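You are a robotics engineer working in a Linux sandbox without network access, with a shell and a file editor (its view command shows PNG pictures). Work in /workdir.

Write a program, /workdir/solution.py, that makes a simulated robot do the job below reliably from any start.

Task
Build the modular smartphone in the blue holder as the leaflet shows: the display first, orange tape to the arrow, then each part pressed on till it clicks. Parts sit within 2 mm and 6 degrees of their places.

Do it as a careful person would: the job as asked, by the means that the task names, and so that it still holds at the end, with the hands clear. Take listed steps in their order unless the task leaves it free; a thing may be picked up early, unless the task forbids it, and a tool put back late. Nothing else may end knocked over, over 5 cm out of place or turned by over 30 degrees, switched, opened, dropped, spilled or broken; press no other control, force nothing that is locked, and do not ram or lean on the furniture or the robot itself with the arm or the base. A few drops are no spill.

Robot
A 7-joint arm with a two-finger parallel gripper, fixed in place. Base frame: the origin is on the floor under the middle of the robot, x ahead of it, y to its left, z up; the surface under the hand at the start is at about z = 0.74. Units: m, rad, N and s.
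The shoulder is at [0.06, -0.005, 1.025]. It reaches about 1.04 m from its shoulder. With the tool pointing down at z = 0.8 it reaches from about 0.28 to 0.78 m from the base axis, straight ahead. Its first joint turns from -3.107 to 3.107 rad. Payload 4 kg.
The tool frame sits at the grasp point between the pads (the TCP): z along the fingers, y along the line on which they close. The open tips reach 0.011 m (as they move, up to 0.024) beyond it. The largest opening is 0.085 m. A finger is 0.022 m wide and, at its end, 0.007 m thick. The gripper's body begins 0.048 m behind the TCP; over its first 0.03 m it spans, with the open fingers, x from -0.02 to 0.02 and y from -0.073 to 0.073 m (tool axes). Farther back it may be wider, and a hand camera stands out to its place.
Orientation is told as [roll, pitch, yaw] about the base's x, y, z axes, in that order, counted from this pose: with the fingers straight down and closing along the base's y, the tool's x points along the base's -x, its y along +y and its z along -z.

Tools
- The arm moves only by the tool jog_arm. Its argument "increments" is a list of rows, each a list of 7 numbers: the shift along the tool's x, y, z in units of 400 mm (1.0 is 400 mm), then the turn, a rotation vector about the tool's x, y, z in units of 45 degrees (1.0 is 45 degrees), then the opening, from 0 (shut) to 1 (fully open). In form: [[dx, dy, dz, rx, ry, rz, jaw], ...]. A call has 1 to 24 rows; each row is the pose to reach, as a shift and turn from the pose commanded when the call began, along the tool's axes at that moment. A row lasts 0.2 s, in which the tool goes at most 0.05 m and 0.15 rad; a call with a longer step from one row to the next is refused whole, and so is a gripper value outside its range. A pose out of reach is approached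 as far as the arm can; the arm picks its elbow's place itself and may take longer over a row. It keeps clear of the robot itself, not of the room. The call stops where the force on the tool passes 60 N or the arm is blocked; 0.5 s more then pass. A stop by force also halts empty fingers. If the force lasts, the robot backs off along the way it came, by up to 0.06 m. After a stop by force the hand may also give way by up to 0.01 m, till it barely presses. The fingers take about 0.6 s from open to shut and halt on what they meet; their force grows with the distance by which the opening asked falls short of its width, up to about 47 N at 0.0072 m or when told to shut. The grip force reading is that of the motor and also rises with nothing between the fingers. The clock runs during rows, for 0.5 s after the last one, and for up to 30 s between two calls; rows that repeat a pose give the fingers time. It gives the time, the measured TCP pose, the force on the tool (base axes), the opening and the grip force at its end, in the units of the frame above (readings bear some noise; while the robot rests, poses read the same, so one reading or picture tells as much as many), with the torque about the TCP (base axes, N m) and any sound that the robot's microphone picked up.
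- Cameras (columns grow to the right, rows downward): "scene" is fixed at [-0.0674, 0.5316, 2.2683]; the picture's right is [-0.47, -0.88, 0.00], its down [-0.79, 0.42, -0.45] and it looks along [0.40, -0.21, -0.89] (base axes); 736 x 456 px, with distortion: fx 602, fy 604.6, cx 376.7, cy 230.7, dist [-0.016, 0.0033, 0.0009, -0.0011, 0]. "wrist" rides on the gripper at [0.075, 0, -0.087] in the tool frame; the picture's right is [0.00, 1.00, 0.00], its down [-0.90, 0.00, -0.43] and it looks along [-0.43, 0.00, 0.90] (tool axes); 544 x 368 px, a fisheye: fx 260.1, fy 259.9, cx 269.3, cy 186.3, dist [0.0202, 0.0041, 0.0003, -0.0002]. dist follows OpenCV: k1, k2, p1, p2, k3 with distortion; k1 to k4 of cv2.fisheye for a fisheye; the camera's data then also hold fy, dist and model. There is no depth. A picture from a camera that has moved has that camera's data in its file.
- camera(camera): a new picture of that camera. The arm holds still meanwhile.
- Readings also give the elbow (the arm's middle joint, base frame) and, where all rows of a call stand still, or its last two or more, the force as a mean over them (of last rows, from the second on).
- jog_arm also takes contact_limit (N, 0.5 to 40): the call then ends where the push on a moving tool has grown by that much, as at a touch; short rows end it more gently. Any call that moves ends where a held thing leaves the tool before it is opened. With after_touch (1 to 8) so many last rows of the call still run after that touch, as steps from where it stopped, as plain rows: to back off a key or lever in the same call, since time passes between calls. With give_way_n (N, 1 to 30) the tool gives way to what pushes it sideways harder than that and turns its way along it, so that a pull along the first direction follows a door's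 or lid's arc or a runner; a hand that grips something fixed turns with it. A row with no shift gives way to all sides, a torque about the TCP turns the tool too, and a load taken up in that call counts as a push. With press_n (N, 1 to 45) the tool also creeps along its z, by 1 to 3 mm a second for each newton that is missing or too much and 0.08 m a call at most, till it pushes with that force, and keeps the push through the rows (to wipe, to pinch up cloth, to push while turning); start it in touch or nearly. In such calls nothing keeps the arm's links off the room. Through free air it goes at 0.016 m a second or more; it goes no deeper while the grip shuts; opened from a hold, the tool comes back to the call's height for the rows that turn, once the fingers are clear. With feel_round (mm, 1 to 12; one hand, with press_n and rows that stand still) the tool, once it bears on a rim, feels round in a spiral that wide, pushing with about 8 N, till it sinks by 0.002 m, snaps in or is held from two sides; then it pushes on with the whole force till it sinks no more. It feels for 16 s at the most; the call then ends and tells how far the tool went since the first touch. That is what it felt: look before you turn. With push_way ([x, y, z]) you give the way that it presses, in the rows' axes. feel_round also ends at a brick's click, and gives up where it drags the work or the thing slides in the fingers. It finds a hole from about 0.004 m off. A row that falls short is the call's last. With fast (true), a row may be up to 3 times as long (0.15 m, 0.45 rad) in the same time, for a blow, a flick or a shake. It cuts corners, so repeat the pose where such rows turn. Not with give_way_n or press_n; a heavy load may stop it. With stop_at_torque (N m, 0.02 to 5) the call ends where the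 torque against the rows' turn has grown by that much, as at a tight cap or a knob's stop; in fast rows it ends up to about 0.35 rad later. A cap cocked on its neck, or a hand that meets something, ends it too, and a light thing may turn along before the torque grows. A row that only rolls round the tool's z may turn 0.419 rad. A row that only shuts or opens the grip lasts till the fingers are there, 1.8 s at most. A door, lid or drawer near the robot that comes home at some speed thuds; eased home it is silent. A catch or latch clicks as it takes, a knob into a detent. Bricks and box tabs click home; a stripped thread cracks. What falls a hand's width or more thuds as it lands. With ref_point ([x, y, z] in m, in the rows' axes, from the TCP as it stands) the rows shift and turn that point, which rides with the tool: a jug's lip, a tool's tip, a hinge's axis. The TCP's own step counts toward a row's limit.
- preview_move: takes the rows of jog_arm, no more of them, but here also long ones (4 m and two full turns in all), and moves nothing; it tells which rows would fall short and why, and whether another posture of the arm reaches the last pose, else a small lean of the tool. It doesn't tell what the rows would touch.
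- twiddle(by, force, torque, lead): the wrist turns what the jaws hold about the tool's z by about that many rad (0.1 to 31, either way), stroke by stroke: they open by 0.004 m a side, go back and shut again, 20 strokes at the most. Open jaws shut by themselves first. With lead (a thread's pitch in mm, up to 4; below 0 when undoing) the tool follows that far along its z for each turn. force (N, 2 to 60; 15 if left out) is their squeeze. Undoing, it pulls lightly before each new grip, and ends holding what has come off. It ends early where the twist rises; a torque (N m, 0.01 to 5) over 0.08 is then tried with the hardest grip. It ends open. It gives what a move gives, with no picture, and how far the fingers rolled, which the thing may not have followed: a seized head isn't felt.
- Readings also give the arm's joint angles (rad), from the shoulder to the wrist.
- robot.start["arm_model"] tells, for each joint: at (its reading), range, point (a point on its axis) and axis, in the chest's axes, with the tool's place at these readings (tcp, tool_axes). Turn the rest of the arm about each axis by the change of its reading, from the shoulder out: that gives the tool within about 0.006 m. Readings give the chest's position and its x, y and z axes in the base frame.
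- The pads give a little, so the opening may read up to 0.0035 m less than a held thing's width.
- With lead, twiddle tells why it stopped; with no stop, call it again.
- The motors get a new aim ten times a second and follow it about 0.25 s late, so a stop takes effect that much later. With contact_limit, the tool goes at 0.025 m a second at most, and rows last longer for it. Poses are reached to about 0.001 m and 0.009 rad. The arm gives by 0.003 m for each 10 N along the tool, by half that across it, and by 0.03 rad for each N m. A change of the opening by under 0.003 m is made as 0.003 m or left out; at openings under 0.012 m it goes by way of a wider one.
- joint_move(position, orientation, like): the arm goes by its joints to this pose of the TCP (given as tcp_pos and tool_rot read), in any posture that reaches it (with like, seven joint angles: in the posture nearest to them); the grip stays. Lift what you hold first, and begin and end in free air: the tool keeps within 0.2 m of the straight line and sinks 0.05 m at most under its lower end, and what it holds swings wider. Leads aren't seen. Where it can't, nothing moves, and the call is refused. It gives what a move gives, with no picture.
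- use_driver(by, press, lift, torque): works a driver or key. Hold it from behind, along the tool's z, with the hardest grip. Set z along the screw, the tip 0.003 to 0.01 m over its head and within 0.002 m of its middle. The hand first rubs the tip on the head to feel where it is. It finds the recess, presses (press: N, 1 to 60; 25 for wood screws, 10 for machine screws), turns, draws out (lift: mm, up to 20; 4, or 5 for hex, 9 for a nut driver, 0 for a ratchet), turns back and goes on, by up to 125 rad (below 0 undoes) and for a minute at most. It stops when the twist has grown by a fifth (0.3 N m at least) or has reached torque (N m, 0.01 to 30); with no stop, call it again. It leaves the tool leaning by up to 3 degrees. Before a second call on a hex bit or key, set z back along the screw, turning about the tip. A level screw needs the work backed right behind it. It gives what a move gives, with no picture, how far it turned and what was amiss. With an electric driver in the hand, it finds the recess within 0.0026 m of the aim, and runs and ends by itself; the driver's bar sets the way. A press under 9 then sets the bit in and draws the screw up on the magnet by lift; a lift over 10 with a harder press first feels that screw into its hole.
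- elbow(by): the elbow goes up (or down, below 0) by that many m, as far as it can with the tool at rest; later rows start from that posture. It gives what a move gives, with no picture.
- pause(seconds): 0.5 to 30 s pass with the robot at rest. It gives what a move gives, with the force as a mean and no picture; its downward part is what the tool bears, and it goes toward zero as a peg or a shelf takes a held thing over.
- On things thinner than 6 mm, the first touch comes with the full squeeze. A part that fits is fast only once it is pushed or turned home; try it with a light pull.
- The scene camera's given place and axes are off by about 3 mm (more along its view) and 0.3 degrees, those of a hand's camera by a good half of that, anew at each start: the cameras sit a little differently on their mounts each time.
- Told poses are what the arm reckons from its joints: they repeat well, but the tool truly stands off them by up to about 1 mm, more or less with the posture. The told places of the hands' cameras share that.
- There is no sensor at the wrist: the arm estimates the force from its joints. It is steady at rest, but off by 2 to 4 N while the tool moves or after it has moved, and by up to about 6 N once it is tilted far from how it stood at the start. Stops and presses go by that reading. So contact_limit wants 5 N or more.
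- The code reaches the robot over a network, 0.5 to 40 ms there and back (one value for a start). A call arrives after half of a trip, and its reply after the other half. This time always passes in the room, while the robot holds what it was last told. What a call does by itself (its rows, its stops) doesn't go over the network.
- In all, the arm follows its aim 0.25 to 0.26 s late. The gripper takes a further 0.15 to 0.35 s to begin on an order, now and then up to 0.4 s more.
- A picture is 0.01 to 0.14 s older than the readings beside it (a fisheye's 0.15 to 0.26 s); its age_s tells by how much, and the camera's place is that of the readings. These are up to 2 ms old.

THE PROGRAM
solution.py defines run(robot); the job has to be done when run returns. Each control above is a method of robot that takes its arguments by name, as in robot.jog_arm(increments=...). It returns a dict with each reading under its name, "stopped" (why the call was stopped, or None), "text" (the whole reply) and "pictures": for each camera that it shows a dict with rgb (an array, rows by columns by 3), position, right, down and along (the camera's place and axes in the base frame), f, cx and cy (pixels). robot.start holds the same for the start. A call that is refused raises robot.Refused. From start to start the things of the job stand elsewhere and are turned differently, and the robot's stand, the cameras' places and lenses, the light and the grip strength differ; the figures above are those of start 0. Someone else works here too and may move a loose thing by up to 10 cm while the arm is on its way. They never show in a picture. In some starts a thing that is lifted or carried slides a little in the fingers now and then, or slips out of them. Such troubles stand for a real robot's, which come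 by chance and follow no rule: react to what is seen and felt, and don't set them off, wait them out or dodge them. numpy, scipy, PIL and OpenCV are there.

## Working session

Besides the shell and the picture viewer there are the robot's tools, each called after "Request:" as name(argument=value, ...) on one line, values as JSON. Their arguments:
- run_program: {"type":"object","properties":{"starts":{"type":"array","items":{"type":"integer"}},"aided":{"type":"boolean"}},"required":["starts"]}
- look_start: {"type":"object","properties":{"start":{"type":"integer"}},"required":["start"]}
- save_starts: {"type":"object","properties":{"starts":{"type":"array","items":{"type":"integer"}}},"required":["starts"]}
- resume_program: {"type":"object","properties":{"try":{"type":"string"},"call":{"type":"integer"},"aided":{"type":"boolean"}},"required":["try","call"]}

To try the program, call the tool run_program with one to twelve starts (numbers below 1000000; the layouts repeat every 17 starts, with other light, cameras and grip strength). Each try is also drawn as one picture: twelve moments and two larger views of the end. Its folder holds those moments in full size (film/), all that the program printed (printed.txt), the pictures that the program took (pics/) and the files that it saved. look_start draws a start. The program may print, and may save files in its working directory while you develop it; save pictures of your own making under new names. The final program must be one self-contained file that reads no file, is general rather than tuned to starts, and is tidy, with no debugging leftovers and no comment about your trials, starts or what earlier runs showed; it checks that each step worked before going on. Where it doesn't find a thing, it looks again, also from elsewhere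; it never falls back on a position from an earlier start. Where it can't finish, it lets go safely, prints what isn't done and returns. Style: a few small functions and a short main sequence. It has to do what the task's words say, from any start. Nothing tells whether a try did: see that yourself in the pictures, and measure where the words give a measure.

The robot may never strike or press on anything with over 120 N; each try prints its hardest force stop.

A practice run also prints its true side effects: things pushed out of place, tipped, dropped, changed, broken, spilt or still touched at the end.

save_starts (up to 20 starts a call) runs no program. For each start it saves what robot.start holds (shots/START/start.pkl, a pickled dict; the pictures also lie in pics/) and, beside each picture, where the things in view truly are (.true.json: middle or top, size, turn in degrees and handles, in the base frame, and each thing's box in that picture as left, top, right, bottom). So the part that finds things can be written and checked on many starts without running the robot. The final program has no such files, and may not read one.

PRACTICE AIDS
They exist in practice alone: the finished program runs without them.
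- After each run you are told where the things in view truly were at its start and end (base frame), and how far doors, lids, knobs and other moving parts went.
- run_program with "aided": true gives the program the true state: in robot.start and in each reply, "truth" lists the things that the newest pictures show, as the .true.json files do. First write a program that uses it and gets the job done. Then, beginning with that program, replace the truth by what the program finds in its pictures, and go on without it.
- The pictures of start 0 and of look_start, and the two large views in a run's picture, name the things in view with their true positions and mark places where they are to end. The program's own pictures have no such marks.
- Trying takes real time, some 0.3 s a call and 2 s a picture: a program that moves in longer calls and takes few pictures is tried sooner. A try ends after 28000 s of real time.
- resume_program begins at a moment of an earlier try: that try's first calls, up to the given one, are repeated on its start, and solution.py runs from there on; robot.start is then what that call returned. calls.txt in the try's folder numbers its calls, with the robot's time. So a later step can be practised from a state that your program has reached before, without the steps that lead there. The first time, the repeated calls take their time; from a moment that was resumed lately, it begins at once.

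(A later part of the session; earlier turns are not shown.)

View /workdir/view/a.png

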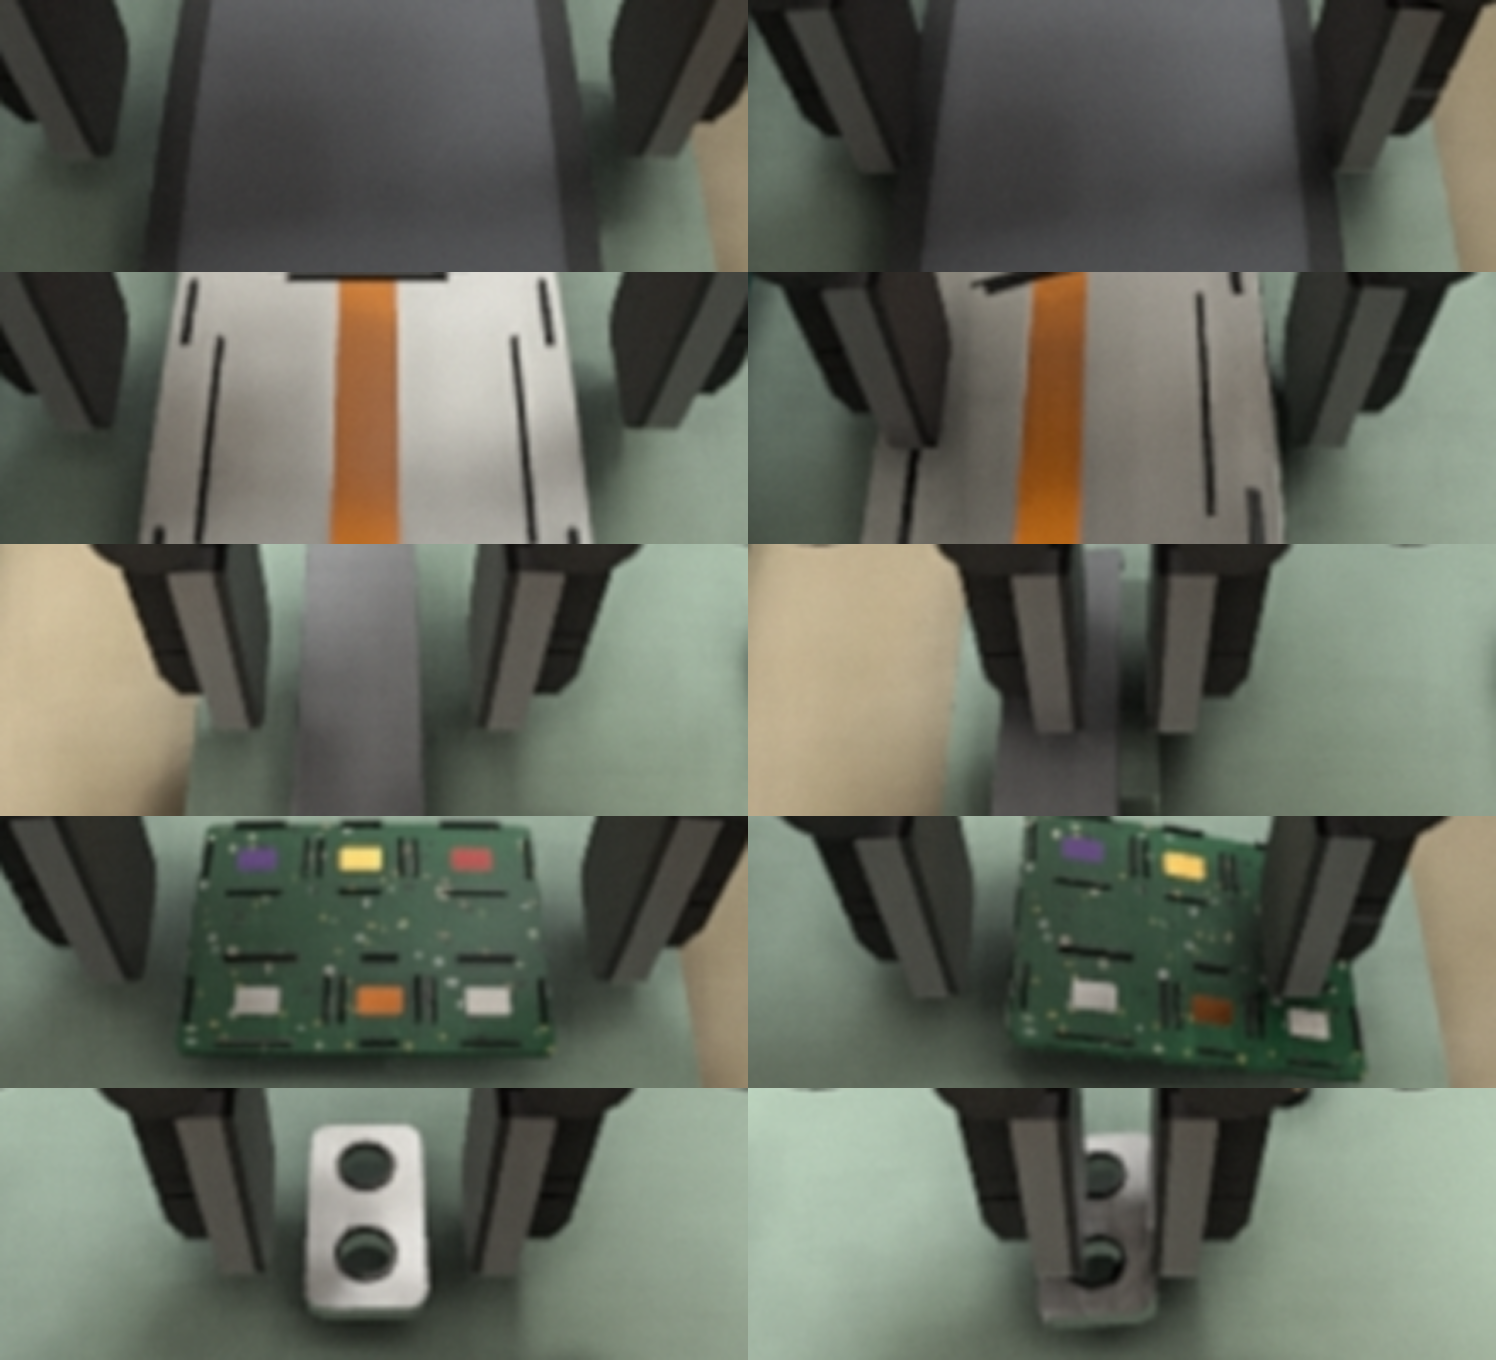

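```bash
cd /workdir; ls; ls dev runs; cat dev/geo.py dev/edge.py dev/lib.py
```

```text
dev
pics
runs
shots
solution.py
start0
view
dev:
cal2.py
edge.py
exp3.py
explore1.py
explore2.py
fing.py
fit_holder.py
geo.py
lib.py
mk3.py
t1.py
t2.py
t3.py
x15.pkl
x15b.pkl

runs:
002_start1
003_start0
004_start15
005_start15
006_start15
007_start15
import numpy as np, cv2, pickle, json
def project(cam, P):
    P = np.asarray(P, float) - cam['position']
    x, y, z = P @ cam['right'], P @ cam['down'], P @ cam['along']
    k = cam['dist']
    if cam['model'] == 'fisheye':
        r = np.hypot(x, y) + 1e-12; t = np.arctan2(r, z); t2 = t * t
        s = t * (1 + t2 * (k[0] + t2 * (k[1] + t2 * (k[2] + t2 * k[3])))) / r
        u, v = x * s, y * s
    else:
        z = np.maximum(z, 1e-3); x, y = x / z, y / z; r2 = x * x + y * y
        s = 1 + r2 * (k[0] + r2 * (k[1] + r2 * k[4]))
        u = x * s + 2 * k[2] * x * y + k[3] * (r2 + 2 * x * x); v = y * s + k[2] * (r2 + 2 * y * y) + 2 * k[3] * x * y
    return np.stack([cam['cx'] + cam['f'] * u, cam['cy'] + cam['fy'] * v], -1)
def plane_view(cam, o, eu, ev, w, h, res):
    u, v = np.meshgrid((np.arange(w) - (w - 1) / 2) * res, (np.arange(h) - (h - 1) / 2) * res)
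    P = np.asarray(o) + u[..., None] * np.asarray(eu, float) + v[..., None] * np.asarray(ev, float)
    m = project(cam, P).astype(np.float32)
    return cv2.remap(cam['rgb'], m[..., 0], m[..., 1], cv2.INTER_CUBIC)
def top(cam, c, w, h, res):
    return plane_view(cam, c, [0, -1, 0], [-1, 0, 0], w, h, res)
def save(name, im): cv2.imwrite('/workdir/view/' + name, np.ascontiguousarray(im[..., ::-1]))
def part_view(cam, c, yaw, w, h, res, grid=0.01):
    e = np.array([np.cos(yaw), np.sin(yaw), 0]); f = np.array([-e[1], e[0], 0])
    W, H = int(round(w / res)) + 1, int(round(h / res)) + 1
    im = plane_view(cam, c, e, -f, W, H, res).copy()
    if grid:
        for k in range(-20, 21):
            x = int(round((W - 1) / 2 + k * grid / res)); y = int(round((H - 1) / 2 - k * grid / res))
            cv2.putText(im, str(int(round(k * grid * 1000))), (x - 8, 12), 0, 0.4, (255, 0, 255), 1); cv2.putText(im, str(int(round(k * grid * 1000))), (0, y + 4), 0, 0.4, (255, 0, 255), 1)
            for j in range(-20, 21):
                cv2.drawMarker(im, (x, int(round((H - 1) / 2 - j * grid / res))), (255, 0, 255), cv2.MARKER_CROSS, 5, 1)
    return im
from geo import *
from scipy.spatial.transform import Rotation as Rot
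from scipy.optimize import least_squares
from scipy.ndimage import map_coordinates
def rrect(a, b, r, ns=(12, 6, 3)):
    pts, nrm = [], []
    for k in range(4):
        c, s = [(1, 0), (0, 1), (-1, 0), (0, -1)][k]
        ha, hb = (a / 2, b / 2) if k % 2 == 0 else (b / 2, a / 2)
        n = ns[1] if k % 2 == 0 else ns[0]
        M = np.array([[c, -s], [s, c]])
        for t in (np.arange(n) + .5) / max(n, 1) * 2 - 1:
            pts.append(M @ [ha, t * (hb - r)]); nrm.append(M @ [1, 0])
        for t in (np.arange(ns[2]) + .5) / max(ns[2], 1) * np.pi / 2:
            d = np.array([np.cos(t), np.sin(t)])
            pts.append(M @ ([ha - r, hb - r] + r * d)); nrm.append(M @ d)
    return np.array(pts), np.array(nrm)
def ring(o, z, c=(0, 0), kind=0):
    p, n = o
    return np.c_[p + c, np.full(len(p), z), n, np.full(len(p), kind)]
def place(E, pose):
    c, s = np.cos(pose[3]), np.sin(pose[3]); M = np.array([[c, -s, 0], [s, c, 0], [0, 0, 1]])
    N = np.c_[E[:, 3:5], np.zeros(len(E))] @ M.T
    return E[:, :3] * 1e-3 @ M.T + pose[:3], N
def fixcam(cam, d):
    A = np.array([cam['right'], cam['down'], cam['along']]).T
    u, _, vt = np.linalg.svd(A); A = u @ vt
    B = A @ Rot.from_rotvec(d[3:]).as_matrix()
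    return dict(cam, position=cam['position'] + A @ d[:3], right=B[:, 0], down=B[:, 1], along=B[:, 2])
def find_edges(cam, P, N, reach, T=None):
    if T is None: T = np.cross([0, 0, 1], N)
    q = project(cam, P); t = project(cam, P + T * 1e-4) - q
    t /= np.linalg.norm(t, axis=1)[:, None]; n = np.c_[t[:, 1], -t[:, 0]]
    s = np.arange(-reach - 1, reach + 1.01, 0.25)
    img = cam['rgb'].astype(np.float32)
    prof = 0
    for o in (-0.7, 0, 0.7):
        m = (q[:, None] + t[:, None] * o + s[None, :, None] * n[:, None]).astype(np.float32)
        prof = prof + cv2.remap(img, m[..., 0], m[..., 1], cv2.INTER_CUBIC) / 3
    g = np.linalg.norm(prof[:, 6:] - prof[:, :-6], axis=2); s = s[3:-3]
    i = np.clip(g.argmax(1), 1, len(s) - 2); k = np.arange(len(q))
    a, b, c = g[k, i - 1], g[k, i], g[k, i + 1]
    off = s[i] + 0.25 * np.clip(0.5 * (a - c) / np.minimum(a - 2 * b + c, -1e-6), -1, 1)
    ok = (b >= a) & (b >= c) & (b > 10)
    return q + n * off[:, None], n, ok
import numpy as np, cv2, pickle
from scipy.spatial.transform import Rotation as Rot
R0 = np.diag([-1.0, 1.0, -1.0])
CAM = np.array([0.075, 0, -0.087])
def rot(yaw=0.0, pitch=0.0, roll=0.0):
    return Rot.from_euler('xyz', [roll, pitch, yaw]).as_matrix() @ R0
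def pose_of(r):
    return np.array(r['tcp_pos'], float), Rot.from_euler('xyz', r['tool_rot']).as_matrix() @ R0
class Arm:
    def __init__(s, robot):
        s.r = robot; s.last = robot.start
        s.p, s.R = pose_of(robot.start)
        s.jaw = 1.0
    def rows(s, poses):
        out = []
        for p, R, j in poses:
            d = s.R.T @ (p - s.p) / 0.4
            w = Rot.from_matrix(s.R.T @ R).as_rotvec() / (np.pi / 4)
            out.append([*map(float, d), *map(float, w), float(j)])
        return out
    def move(s, p=None, R=None, jaw=None, step=0.045, hold=0, **kw):
        p = s.p if p is None else np.array(p, float); R = s.R if R is None else R
        jaw = s.jaw if jaw is None else jaw
        w = Rot.from_matrix(s.R.T @ R).as_rotvec()
        n = max(1, int(np.ceil(max(np.linalg.norm(p - s.p) / step, np.linalg.norm(w) / 0.14))))
        path = [(s.p + (p - s.p) * k / n, s.R @ Rot.from_rotvec(w * k / n).as_matrix(), jaw) for k in range(1, n + 1)]
        path += [path[-1]] * hold
        for i in range(0, len(path), 24):
            c = path[i:i + 24]
            s.last = s.r.jog_arm(increments=s.rows(c), **kw)
            s.p, s.R = c[-1][0], c[-1][1]
            extra = [l for l in s.last['text'].split('\n') if l.split(':')[0] not in s.last]
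            if extra: print('   TEXT', extra)
            if s.last['stopped'] or 'commanded pose' in s.last['text']:
                print('   stopped', s.last['stopped'], s.p.round(4), s.last['tcp_pos'])
                s.p, s.R = pose_of(s.last); break
        s.jaw = jaw
        return s.last
```

```bash
cd /workdir; cat dev/exp3.py dev/mk3.py dev/cal2.py
```

```text
import numpy as np, cv2, pickle
from scipy.spatial.transform import Rotation as Rot
from scipy.optimize import least_squares
np.set_printoptions(suppress=True, precision=4, linewidth=200)
th=np.arcsin(0.43); MOUNT=np.array([[0,1,0],[-np.cos(th),0,-np.sin(th)],[-np.sin(th),0,np.cos(th)]]).T
def tool(c):
    A=np.array([c['right'],c['down'],c['along']]).T; u,_,vt=np.linalg.svd(A); R=u@vt@MOUNT.T
    return c['position']-R@[0.0751,0,-0.0874],R
def tip(w): return 0.011+np.sqrt(0.0575**2-(w/2-0.0055)**2)-0.044
# name: a,b,h,r, seat u,v,z, axis, grip depth
PARTS=[('display module',134,60,3,7,0,0,0,'v',5),('core frame',134,60,2.5,7,0,0,3,'v',2.5),
 ('vibration motor',12,12,6,6,-54,-18,5.5,'u',4),('charging port module',16,14,6,1,-54,-2.1,5.5,'u',4),('speaker module',16,16,6,1.5,-54,16,5.5,'u',4),
 ('module bracket',18,53,5,1,-54,0,7.5,'u',3),('logic board',41,52,1.6,1,42.7,0,5.5,'v',1.6),
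 ('sim holder',12,14,5,1,29.9,-17,7,'u',3.2),('radio shield',12,9,5,1,29.9,-2.1,7,'u',3.2),('processor shield',12,18,5,1,29.9,15,7,'u',3.2),
 ('earpiece module',12,16,5,1,55.5,-16,7,'u',3.2),('zoom camera',12,11,5,1,55.5,1.1,7,'u',3.2),('wide camera',12,14,5,1,55.5,17,7,'u',3.2),
 ('slim battery',56,42,6,1,-10,0,5.5,'v',4),('charging coil',40,46,5,1,-12,0,7.5,'v',3.5),('teal back shell',134,60,10,7,0,0,5.5,'v',7),
 ('camera bezel',17,33,4,3,55.5,9,15.5,'u',3),('lens ring',14,14,4,7,55.5,17,19.5,'u',3),('lens ring',14,14,4,7,55.5,1.1,19.5,'u',3)]
def run(robot):
    a = Arm(robot); shots = []
    X=np.array(XCAL); H=X[:4]
    def snap(tag):
        r = robot.camera(camera='wrist'); c=r['pictures']['wrist']
        shots.append((tag, c, r.get('truth'), a.last['tcp_pos'], a.last['tool_rot'], a.last['gripper_width']))
        a.truth=r.get('truth'); a.tp,a.tR=tool(c)
        return fixcam(c,X[4:10])
    def say(tag):
        r=a.last; print('   ',tag,a.p.round(4),r['tcp_pos'],r['wrist_force'],r['gripper_width'],r['grasp_force'],{k:v for k,v in r.items() if 'sound' in k or 'heard' in k})
    def precise(p,R):
        a.move(p,R,hold=1); snap('aim')
        a.move(a.p+p-a.tp,R@a.tR.T@a.R,hold=1); snap('aim2'); print('    err',((a.tp-p)*1e3).round(2),Rot.from_matrix(a.tR@R.T).as_rotvec(degrees=True).round(2))
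    T=[(t['name'],t['centre'],t['yaw'],t['foot_top_z'][0]) for t in robot.start['truth']]+[('camera bezel',[0.552,-0.174,0.754],-94,0.752),('lens ring',[0.638,0.014,0.742],-90,0.74),('lens ring',[0.516,-0.142,0.747],-90,0.745)]
    T+=[t for t in KNOWN if t[0] not in [q[0] for q in T]]
    r = robot.joint_move(position=[0.5, 0.05, 0.85], orientation=[0, 0, np.pi], like=[0.1, 0.4, 0, 1.6, 0, 1.1, 0])
    a.last = r; a.p, a.R = pose_of(r)
    try:
      for name,A,B,h,rad,su,sv,sz,axis,depth in PARTS:
        t=[t for t in T if t[0]==name][0]; T.remove(t)
        pose=np.r_[t[1][:2],t[3],np.radians(t[2])]
        turn=-np.pi/2 if axis=='u' else 0
        w=(A if axis=='u' else B)*1e-3
        a.move([pose[0],pose[1],0.81],rot(pose[3]+turn),jaw=1.0,hold=2)
        c=snap('look '+name)
        E=np.vstack([ring(rrect(A,B,rad,(10,10,3 if rad>2 else 0)),h,kind=2),ring(rrect(A,B,rad,(10,10,3 if rad>2 else 0)),0 if name not in('module bracket','charging coil') else h-1,kind=1)])
        p0=pose.copy()
        for reach in(2.5,2,1.5):
            P,N=place(E,pose); facing=((c['position']-P)*N).sum(1)>0
            q,n,ok=find_edges(c,P,N,reach); ok&=np.where(E[:,5]==1,facing,~facing)
            s=least_squares(lambda y:np.r_[((project(c,place(E,np.r_[y[:2],pose[2],y[2]])[0])-q)*n).sum(1)[ok],(y[2]-p0[3])*30],pose[[0,1,3]],x_scale=[1e-3,1e-3,1e-2],loss='cauchy',f_scale=0.4)
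            pose[[0,1,3]]=s.x
        print(name,'fit-truth',((pose-p0)*1e3).round(2),np.median(abs(s.fun)).round(2))
        R=rot(pose[3]+turn); g=np.r_[pose[:2],pose[2]+(h-depth)*1e-3+tip(w)]
        a.move(g+[0,0,0.012],R,jaw=min(1,(w+0.012)/0.085),hold=3)
        a.move(g,R,hold=1); snap('pre')
        a.move(a.p+g-a.tp,hold=1)
        a.move(jaw=max(0,(w-0.008)/0.085),hold=4); snap('gripped '+name); gz=a.tp[2]-pose[2]; off=a.tR.T@(pose[:3]-a.tp)
        a.move([a.p[0],a.p[1],0.815],hold=1); say('lift'); snap('held '+name)
        S=place(np.array([[su,sv,16+sz,0,0,0.]]),H)[0][0]
        R=rot(H[3]+turn); off[1]=0; g=S-R@off
        a.move([g[0],g[1],0.815],R,step=0.025)
        if a.last['stopped']: return
        precise(g+[0,0,0.004],R); f0=a.last['wrist_force'][2]; z0=a.p[2]; zr=a.last['tcp_pos'][2]; xy0=np.array(a.last['tcp_pos'][:2])
        for dz in (3,5,7,9,11,13,15,17,19,22):
            r=a.move([a.p[0],a.p[1],z0-dz*1e-3],hold=1)
            print('      %d: %.1f F %s xy %s'%(4-dz,4+(r['tcp_pos'][2]-zr)*1e3,r['wrist_force'],((np.array(r['tcp_pos'][:2])-xy0)*1e3).round(1)),*[l for l in r['text'].split('\n') if 'click' in l or 'sound' in l])
            if r['stopped'] or 'click' in r['text'] or r['wrist_force'][2]-f0>40: break
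        snap('pressed '+name)
        a.move([a.p[0],a.p[1],z0-0.0045],hold=1)
        a.move(jaw=(w+0.004)/0.085,hold=3)
        a.move([a.p[0],a.p[1],0.815]); snap('placed '+name)
        for q in a.truth:
            if q['name']==name:
                d=np.array(q['centre'])-H[:3]; print('    TRUTH',q['centre'],q['yaw'],q['tilt'],q['foot_top_z'],'uv',round(-d[1]*1e3,1),round(d[0]*1e3,1))
    finally:
        pickle.dump(shots, open('shots.pkl', 'wb'))

import pickle,json
x=pickle.load(open('/workdir/dev/x15b.pkl','rb'))
T={}
for c in ['scene','wrist']:
    for t in json.load(open(f'/workdir/shots/15/pics/000_{c}.true.json'))['things']: T[t['name']]=(t['name'],t['centre'],t['yaw'],t['foot_top_z'][0])
src=open('/workdir/dev/geo.py').read()+open('/workdir/dev/edge.py').read().replace('from geo import *','')+open('/workdir/dev/lib.py').read()+f"XCAL={x[:10].tolist()}\nKNOWN={list(T.values())}\n"+open('/workdir/dev/exp3.py').read()
open('/workdir/solution.py','w').write(src)
import sys; sys.path.insert(0,'dev')
from edge import *
np.set_printoptions(suppress=True,precision=3,linewidth=200)
S=pickle.load(open('runs/005_start15/shots.pkl','rb'))
C=[s[1] for s in S if s[0]=='holder']
th=np.arcsin(0.43); MOUNT=np.array([[0,1,0],[-np.cos(th),0,-np.sin(th)],[-np.sin(th),0,np.cos(th)]]).T
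def tool(c):
    A=np.array([c['right'],c['down'],c['along']]).T; u,_,vt=np.linalg.svd(A); R=u@vt@MOUNT.T
    return c['position']-R@[0.0751,0,-0.0874],R
def tip(w): return 0.011+np.sqrt(0.0575**2-(w/2-0.0055)**2)-0.044
def model(g):
    sd,sz,pr,dr,gr=g
    E=[ring(rrect(170+gr,96+gr,pr,(20,10,2)),8), ring(rrect(170+gr,96+gr,pr,(20,10,2)),0,kind=1), ring(rrect(122+gr,48+gr,dr,(20,8,2)),16,kind=2), ring(rrect(122+gr,48+gr,dr,(20,8,2)),8,kind=1)]
    for i in(-1,1):
        for j in(-1,1): E.append(ring(rrect(sd,sd,sd/2,(0,0,3)),sz,(i*78,j*41)))
    return np.vstack(E)
x=np.r_[pickle.load(open('dev/x15.pkl','rb'))[:10],6.2,9.2,6,4,0]
sc=np.r_[1e-3,1e-3,1e-3,1e-2,[1e-3]*3,[1e-2]*3,np.ones(5)]
for reach in (3,2,1.5,1.5):
    M=[]
    for c in C:
        cc=fixcam(c,x[4:10]); E=model(x[10:]); P,N=place(E,x[:4])
        facing=((cc['position']-P)*N).sum(1)>0
        q,n,ok=find_edges(cc,P,N,reach)
        ok&=np.where(E[:,5]==1,facing,np.where(E[:,5]==2,~facing,True))
        M.append((q,n,ok))
    def res(y):
        r=[]
        P,N=place(model(y[10:]),y[:4])
        for c,(q,n,ok) in zip(C,M): r.append(((project(fixcam(c,y[4:10]),P)-q)*n).sum(1)[ok])
        return np.r_[np.concatenate(r),(y[2]-0.74)*1e5]
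    s=least_squares(res,x,x_scale=sc,loss='cauchy',f_scale=0.4); x=s.x
    print(reach,np.median(abs(s.fun)).round(3),x[:4].round(4),(x[4:7]*1e3).round(2),np.degrees(x[7:10]).round(2),x[10:])
pickle.dump(x,open('dev/x15b.pkl','wb'))
def finger(w,g):
    xn,xf,t,dw=g; P=[];T=[]
    for sg in(-1,1):
        for a,b,n in [((xn,0.8,0),(xn,t-.8,0),6),((xn-4,0,0),(-xf+3,0,0),8),((xn,t,-1.5),(xn,t,-6),5),((-xf,0,-4),(-xf,0,-20),8)]:
            a,b=np.array(a,float),np.array(b,float)
            for k in np.linspace(0,1,n):
                v=(a+(b-a)*k)*1e-3; P.append([v[0],sg*(w/2+v[1]+dw*1e-3),tip(w)+v[2]]); T.append((b-a)*[1,sg,1]/np.linalg.norm(b-a))
    return np.array(P),np.array(T)
for s in [s for s in S if s[0]=='fingers'][:4]:
    c=fixcam(s[1],x[4:10]); p,R=tool(s[1]); g=np.array([10.5,10.5,6.5,0])
    for reach in(3,2,1.5):
        P,T=finger(s[5],g); q,n,ok=find_edges(c,p+P@R.T,None,reach,T@R.T)
        r=least_squares(lambda g:((project(c,p+finger(s[5],g)[0]@R.T)-q)*n).sum(1)[ok],g,loss='cauchy',f_scale=.4); g=r.x
    print(s[5],g,np.median(abs(r.fun)),ok.sum()); print(r.fun.round(1))
```

View /workdir/start0/pics/000_scene.png

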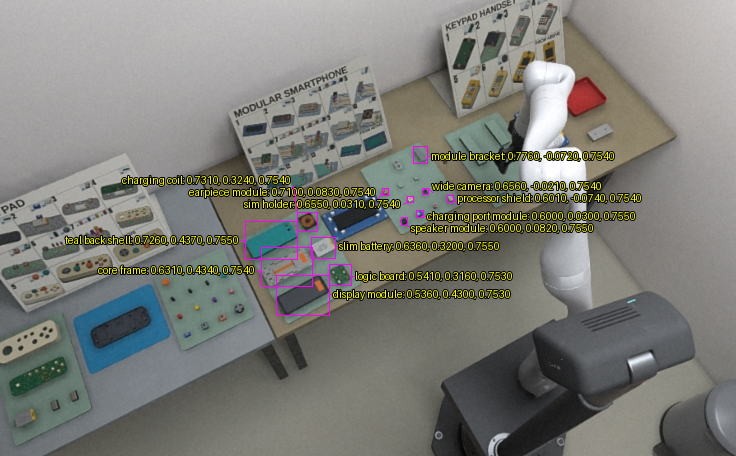

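```bash
cd /workdir; ls -t view | head -60; python3 -c "
import pickle
for r in ['004','005','006','007']:
    S=pickle.load(open(f'runs/{r}_start15/shots.pkl','rb'))
    print(r,[(i,s[0]) for i,s in enumerate(S)][:60])
"; cat shots/15/pics/000_scene.true.json | head -c 3000; ls runs/007_start15; head -40 runs/007_start15/calls.txt
```

```text
a.png
b.png
leaf3.png
leaf2.png
leaf1.png
leaf0.png
scenes2.png
scenes1.png
scenes0.png
004 [(0, 'over'), (1, 'leaf'), (2, 'leaf'), (3, 'leaf'), (4, 'leaf'), (5, 'leaf'), (6, 'leaf'), (7, 'leaf'), (8, 'leaf'), (9, 'leaf'), (10, 'leaf'), (11, 'leaf'), (12, 'leaf'), (13, 'leaf'), (14, 'leaf'), (15, 'leaf'), (16, 'top'), (17, 'top'), (18, 'top'), (19, 'top'), (20, 'top'), (21, 'top'), (22, 'top'), (23, 'top'), (24, 'top'), (25, 'top'), (26, 'top'), (27, 'top'), (28, 'top'), (29, 'top'), (30, 'top')]
005 [(0, 'over'), (1, 'holder'), (2, 'holder'), (3, 'holder'), (4, 'holder'), (5, 'holder'), (6, 'holder'), (7, 'holder'), (8, 'holder'), (9, 'holder'), (10, 'holder'), (11, 'fingers'), (12, 'fingers'), (13, 'fingers'), (14, 'fingers'), (15, 'fingers'), (16, 'side'), (17, 'side'), (18, 'side'), (19, 'side'), (20, 'side'), (21, 'side'), (22, 'side'), (23, 'side'), (24, 'side'), (25, 'side'), (26, 'side'), (27, 'side')]
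006 [(0, 'look display module'), (1, 'pre'), (2, 'gripped display module'), (3, 'held display module'), (4, 'aim'), (5, 'aim2'), (6, 'pressed display module'), (7, 'placed display module'), (8, 'look core frame'), (9, 'pre'), (10, 'gripped core frame'), (11, 'held core frame'), (12, 'aim'), (13, 'aim2'), (14, 'pressed core frame'), (15, 'placed core frame'), (16, 'look vibration motor'), (17, 'pre'), (18, 'gripped vibration motor'), (19, 'held vibration motor'), (20, 'aim'), (21, 'aim2'), (22, 'pressed vibration motor'), (23, 'placed vibration motor'), (24, 'look charging port module'), (25, 'pre'), (26, 'gripped charging port module'), (27, 'held charging port module'), (28, 'aim'), (29, 'aim2'), (30, 'pressed charging port module'), (31, 'placed charging port module'), (32, 'look speaker module'), (33, 'pre'), (34, 'gripped speaker module'), (35, 'held speaker module'), (36, 'aim'), (37, 'aim2'), (38, 'pressed speaker module'), (39, 'placed speaker module'), (40, 'look module bracket'), (41, 'pre'), (42, 'gripped module bracket'), (43, 'held module bracket'), (44, 'aim'), (45, 'aim2'), (46, 'pressed module bracket'), (47, 'placed module bracket'), (48, 'look logic board'), (49, 'pre'), (50, 'gripped logic board'), (51, 'held logic board'), (52, 'aim'), (53, 'aim2'), (54, 'pressed logic board'), (55, 'placed logic board'), (56, 'look sim holder'), (57, 'pre'), (58, 'gripped sim holder'), (59, 'held sim holder')]
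007 [(0, 'look display module'), (1, 'pre'), (2, 'gripped display module'), (3, 'held display module'), (4, 'aim'), (5, 'aim2'), (6, 'pressed display module'), (7, 'placed display module'), (8, 'look core frame'), (9, 'pre'), (10, 'gripped core frame'), (11, 'held core frame'), (12, 'aim'), (13, 'aim2'), (14, 'pressed core frame'), (15, 'placed core frame'), (16, 'look vibration motor'), (17, 'pre'), (18, 'gripped vibration motor'), (19, 'held vibration motor'), (20, 'aim'), (21, 'aim2'), (22, 'pressed vibration motor'), (23, 'placed vibration motor'), (24, 'look charging port module'), (25, 'pre'), (26, 'gripped charging port module'), (27, 'held charging port module'), (28, 'aim'), (29, 'aim2'), (30, 'pressed charging port module'), (31, 'placed charging port module'), (32, 'look speaker module'), (33, 'pre'), (34, 'gripped speaker module'), (35, 'held speaker module'), (36, 'aim'), (37, 'aim2'), (38, 'pressed speaker module'), (39, 'placed speaker module'), (40, 'look module bracket'), (41, 'pre'), (42, 'gripped module bracket'), (43, 'held module bracket'), (44, 'aim'), (45, 'aim2'), (46, 'pressed module bracket'), (47, 'placed module bracket'), (48, 'look logic board'), (49, 'pre'), (50, 'gripped logic board'), (51, 'held logic board'), (52, 'aim'), (53, 'aim2'), (54, 'pressed logic board'), (55, 'placed logic board'), (56, 'look sim holder'), (57, 'pre'), (58, 'gripped sim holder'), (59, 'held sim holder')]
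{"time_s": 0.0, "things": [{"name": "display module", "centre": [0.414, 0.297, 0.753], "size": [0.134, 0.06, 0.003], "yaw": -91.0, "tilt": 0, "foot_top_z": [0.752, 0.755], "box": [286, 281, 339, 329]}, {"name": "core frame", "centre": [0.509, 0.295, 0.754], "size": [0.134, 0.06, 0.005], "yaw": -91.0, "tilt": 0, "foot_top_z": [0.752, 0.757], "box": [264, 255, 316, 301]}, {"name": "speaker module", "centre": [0.382, -0.085, 0.755], "size": [0.016, 0.016, 0.006], "yaw": -94.0, "tilt": 0, "foot_top_z": [0.752, 0.758], "box": [425, 219, 434, 227]}, {"name": "charging port module", "centre": [0.379, -0.137, 0.755], "size": [0.016, 0.014, 0.006], "yaw": -94.0, "tilt": 0, "foot_top_z": [0.752, 0.758], "box": [440, 208, 448, 216]}, {"name": "vibration motor", "centre": [0.375, -0.188, 0.755], "size": [0.012, 0.012, 0.006], "yaw": -94.0, "tilt": 0, "foot_top_z": [0.752, 0.758]}, {"name": "module bracket", "centre": [0.546, -0.252, 0.754], "size": [0.018, 0.053, 0.005], "yaw": -94.0, "tilt": 0, "foot_top_z": [0.752, 0.757], "box": [425, 139, 441, 155]}, {"name": "logic board", "centre": [0.412, 0.183, 0.753], "size": [0.041, 0.052, 0.003], "yaw": -91.0, "tilt": 0, "foot_top_z": [0.752, 0.755], "box": [335, 266, 359, 290]}, {"name": "processor shield", "centre": [0.372, -0.24, 0.754], "size": [0.012, 0.018, 0.005], "yaw": -94.0, "tilt": 0, "foot_top_z": [0.752, 0.757], "box": [469, 188, 476, 195]}, {"name": "radio shield", "centre": [0.437, -0.088, 0.754], "size": [0.012, 0.009, 0.005], "yaw": -94.0, "tilt": 0, "foot_top_z": [0.752, 0.757]}, {"name": "sim holder", "centre": [0.434, -0.14, 0.754], "size": [0.012, 0.014, 0.005], "yaw": -94.0, "tilt": 0, "foot_top_z": [0.752, 0.757], "box": [428, 194, 434, 201]}, {"name": "wide camera", "centre": [0.43, -0.192, 0.754], "size": [0.012,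 0.014, 0.005], "yaw": -94.0, "tilt": 0, "foot_top_z": [0.752, 0.757], "box": [443, 184, 448, 191]}, {"name": "zoom camera", "centre": [0.427, -0.244, 0.754], "size": [0.012, 0.011, 0.005], "yaw": -94.0, "tilt": 0, "foot_top_z": [0.752, 0.757]}, {"name": "earpiece module", "centre": [0.492, -0.092, 0.754], "size": [0.012, 0.016, 0.005], "yaw": -94.0, "tilt": 0, "foot_top_z": [0.752, 0.757], "box": [401, 190, 407, 197]}, {"name": "slim battery", "centre": [0.507, 0.181, 0.755], "size": [0.056, 0.042, 0.006], "yaw": -91.0, "tilt": 0, "foot_top_z": [0.752, 0.758], "box": [311, 239, 337, 263]}, {"name": "charging coil", "centre": [0.602, 0.18, 0.754], "size": [0.04, 0.046, 0.005], "yaw": -91.0, "tilt": 0, "foot_top_z": [0.752, 0.757], "box": [292, 216, 313, 237]}, {"name": "teal back shell", "centre": [0.604, 0.294, 0.755], "size": [0.134, 0.06, 0.01], "yaw": -91.0, "tilt": 0, "foot_top_z": [0.75, 0.76], "box": [242, 229, 294, 275]}]}calls.txt
film
film.png
pics
printed.txt
shots.pkl
solution.py
1 7.8 s joint_move
2 11.1 s jog_arm
3 11.2 s camera
4 12.6 s jog_arm
5 13.5 s jog_arm
6 13.5 s camera
7 14.5 s jog_arm
8 16.8 s jog_arm
9 16.9 s camera
10 18.0 s jog_arm
11 18.1 s camera
12 21.0 s jog_arm
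13 21.9 s jog_arm
14 22.0 s camera
15 22.9 s jog_arm
16 23.0 s camera
17 23.9 s jog_arm
18 24.9 s jog_arm
19 25.8 s jog_arm
20 26.7 s jog_arm
21 27.7 s jog_arm
22 28.6 s jog_arm
23 29.6 s jog_arm
24 30.5 s jog_arm
25 31.4 s jog_arm
26 32.4 s jog_arm
27 32.4 s camera
28 33.4 s jog_arm
29 35.1 s jog_arm
30 35.9 s jog_arm
31 35.9 s camera
32 38.0 s jog_arm
33 38.1 s camera
34 39.4 s jog_arm
35 40.4 s jog_arm
36 40.4 s camera
37 41.4 s jog_arm
38 43.3 s jog_arm
39 43.3 s camera
40 44.3 s jog_arm
```

```bash
cd /workdir; python3 -c "
import pickle,cv2,numpy as np
S=pickle.load(open('runs/007_start15/shots.pkl','rb'))
L=[s for s in S if s[0].startswith('look')]
print([s[0] for s in L])
pick=['core frame','module bracket','logic board','charging coil','camera bezel','teal back shell']
ims=[]
for n in pick:
    s=[s for s in L if n in s[0]][0]; ims.append(s[1]['rgb'])
im=np.vstack([np.hstack(ims[:3]),np.hstack(ims[3:])])
cv2.imwrite('view/a.png',im[...,::-1])
S=pickle.load(open('runs/005_start15/shots.pkl','rb'))
ims=[s[1]['rgb'] for s in S if s[0]=='side']
im=np.vstack([np.hstack(ims[i:i+3]) for i in (0,3,6,9)])
cv2.imwrite('view/b.png',im[...,::-1])
"
```

```text
['look display module', 'look core frame', 'look vibration motor', 'look charging port module', 'look speaker module', 'look module bracket', 'look logic board', 'look sim holder', 'look radio shield', 'look processor shield', 'look earpiece module', 'look zoom camera', 'look wide camera', 'look slim battery', 'look charging coil', 'look teal back shell', 'look camera bezel', 'look lens ring', 'look lens ring']
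```

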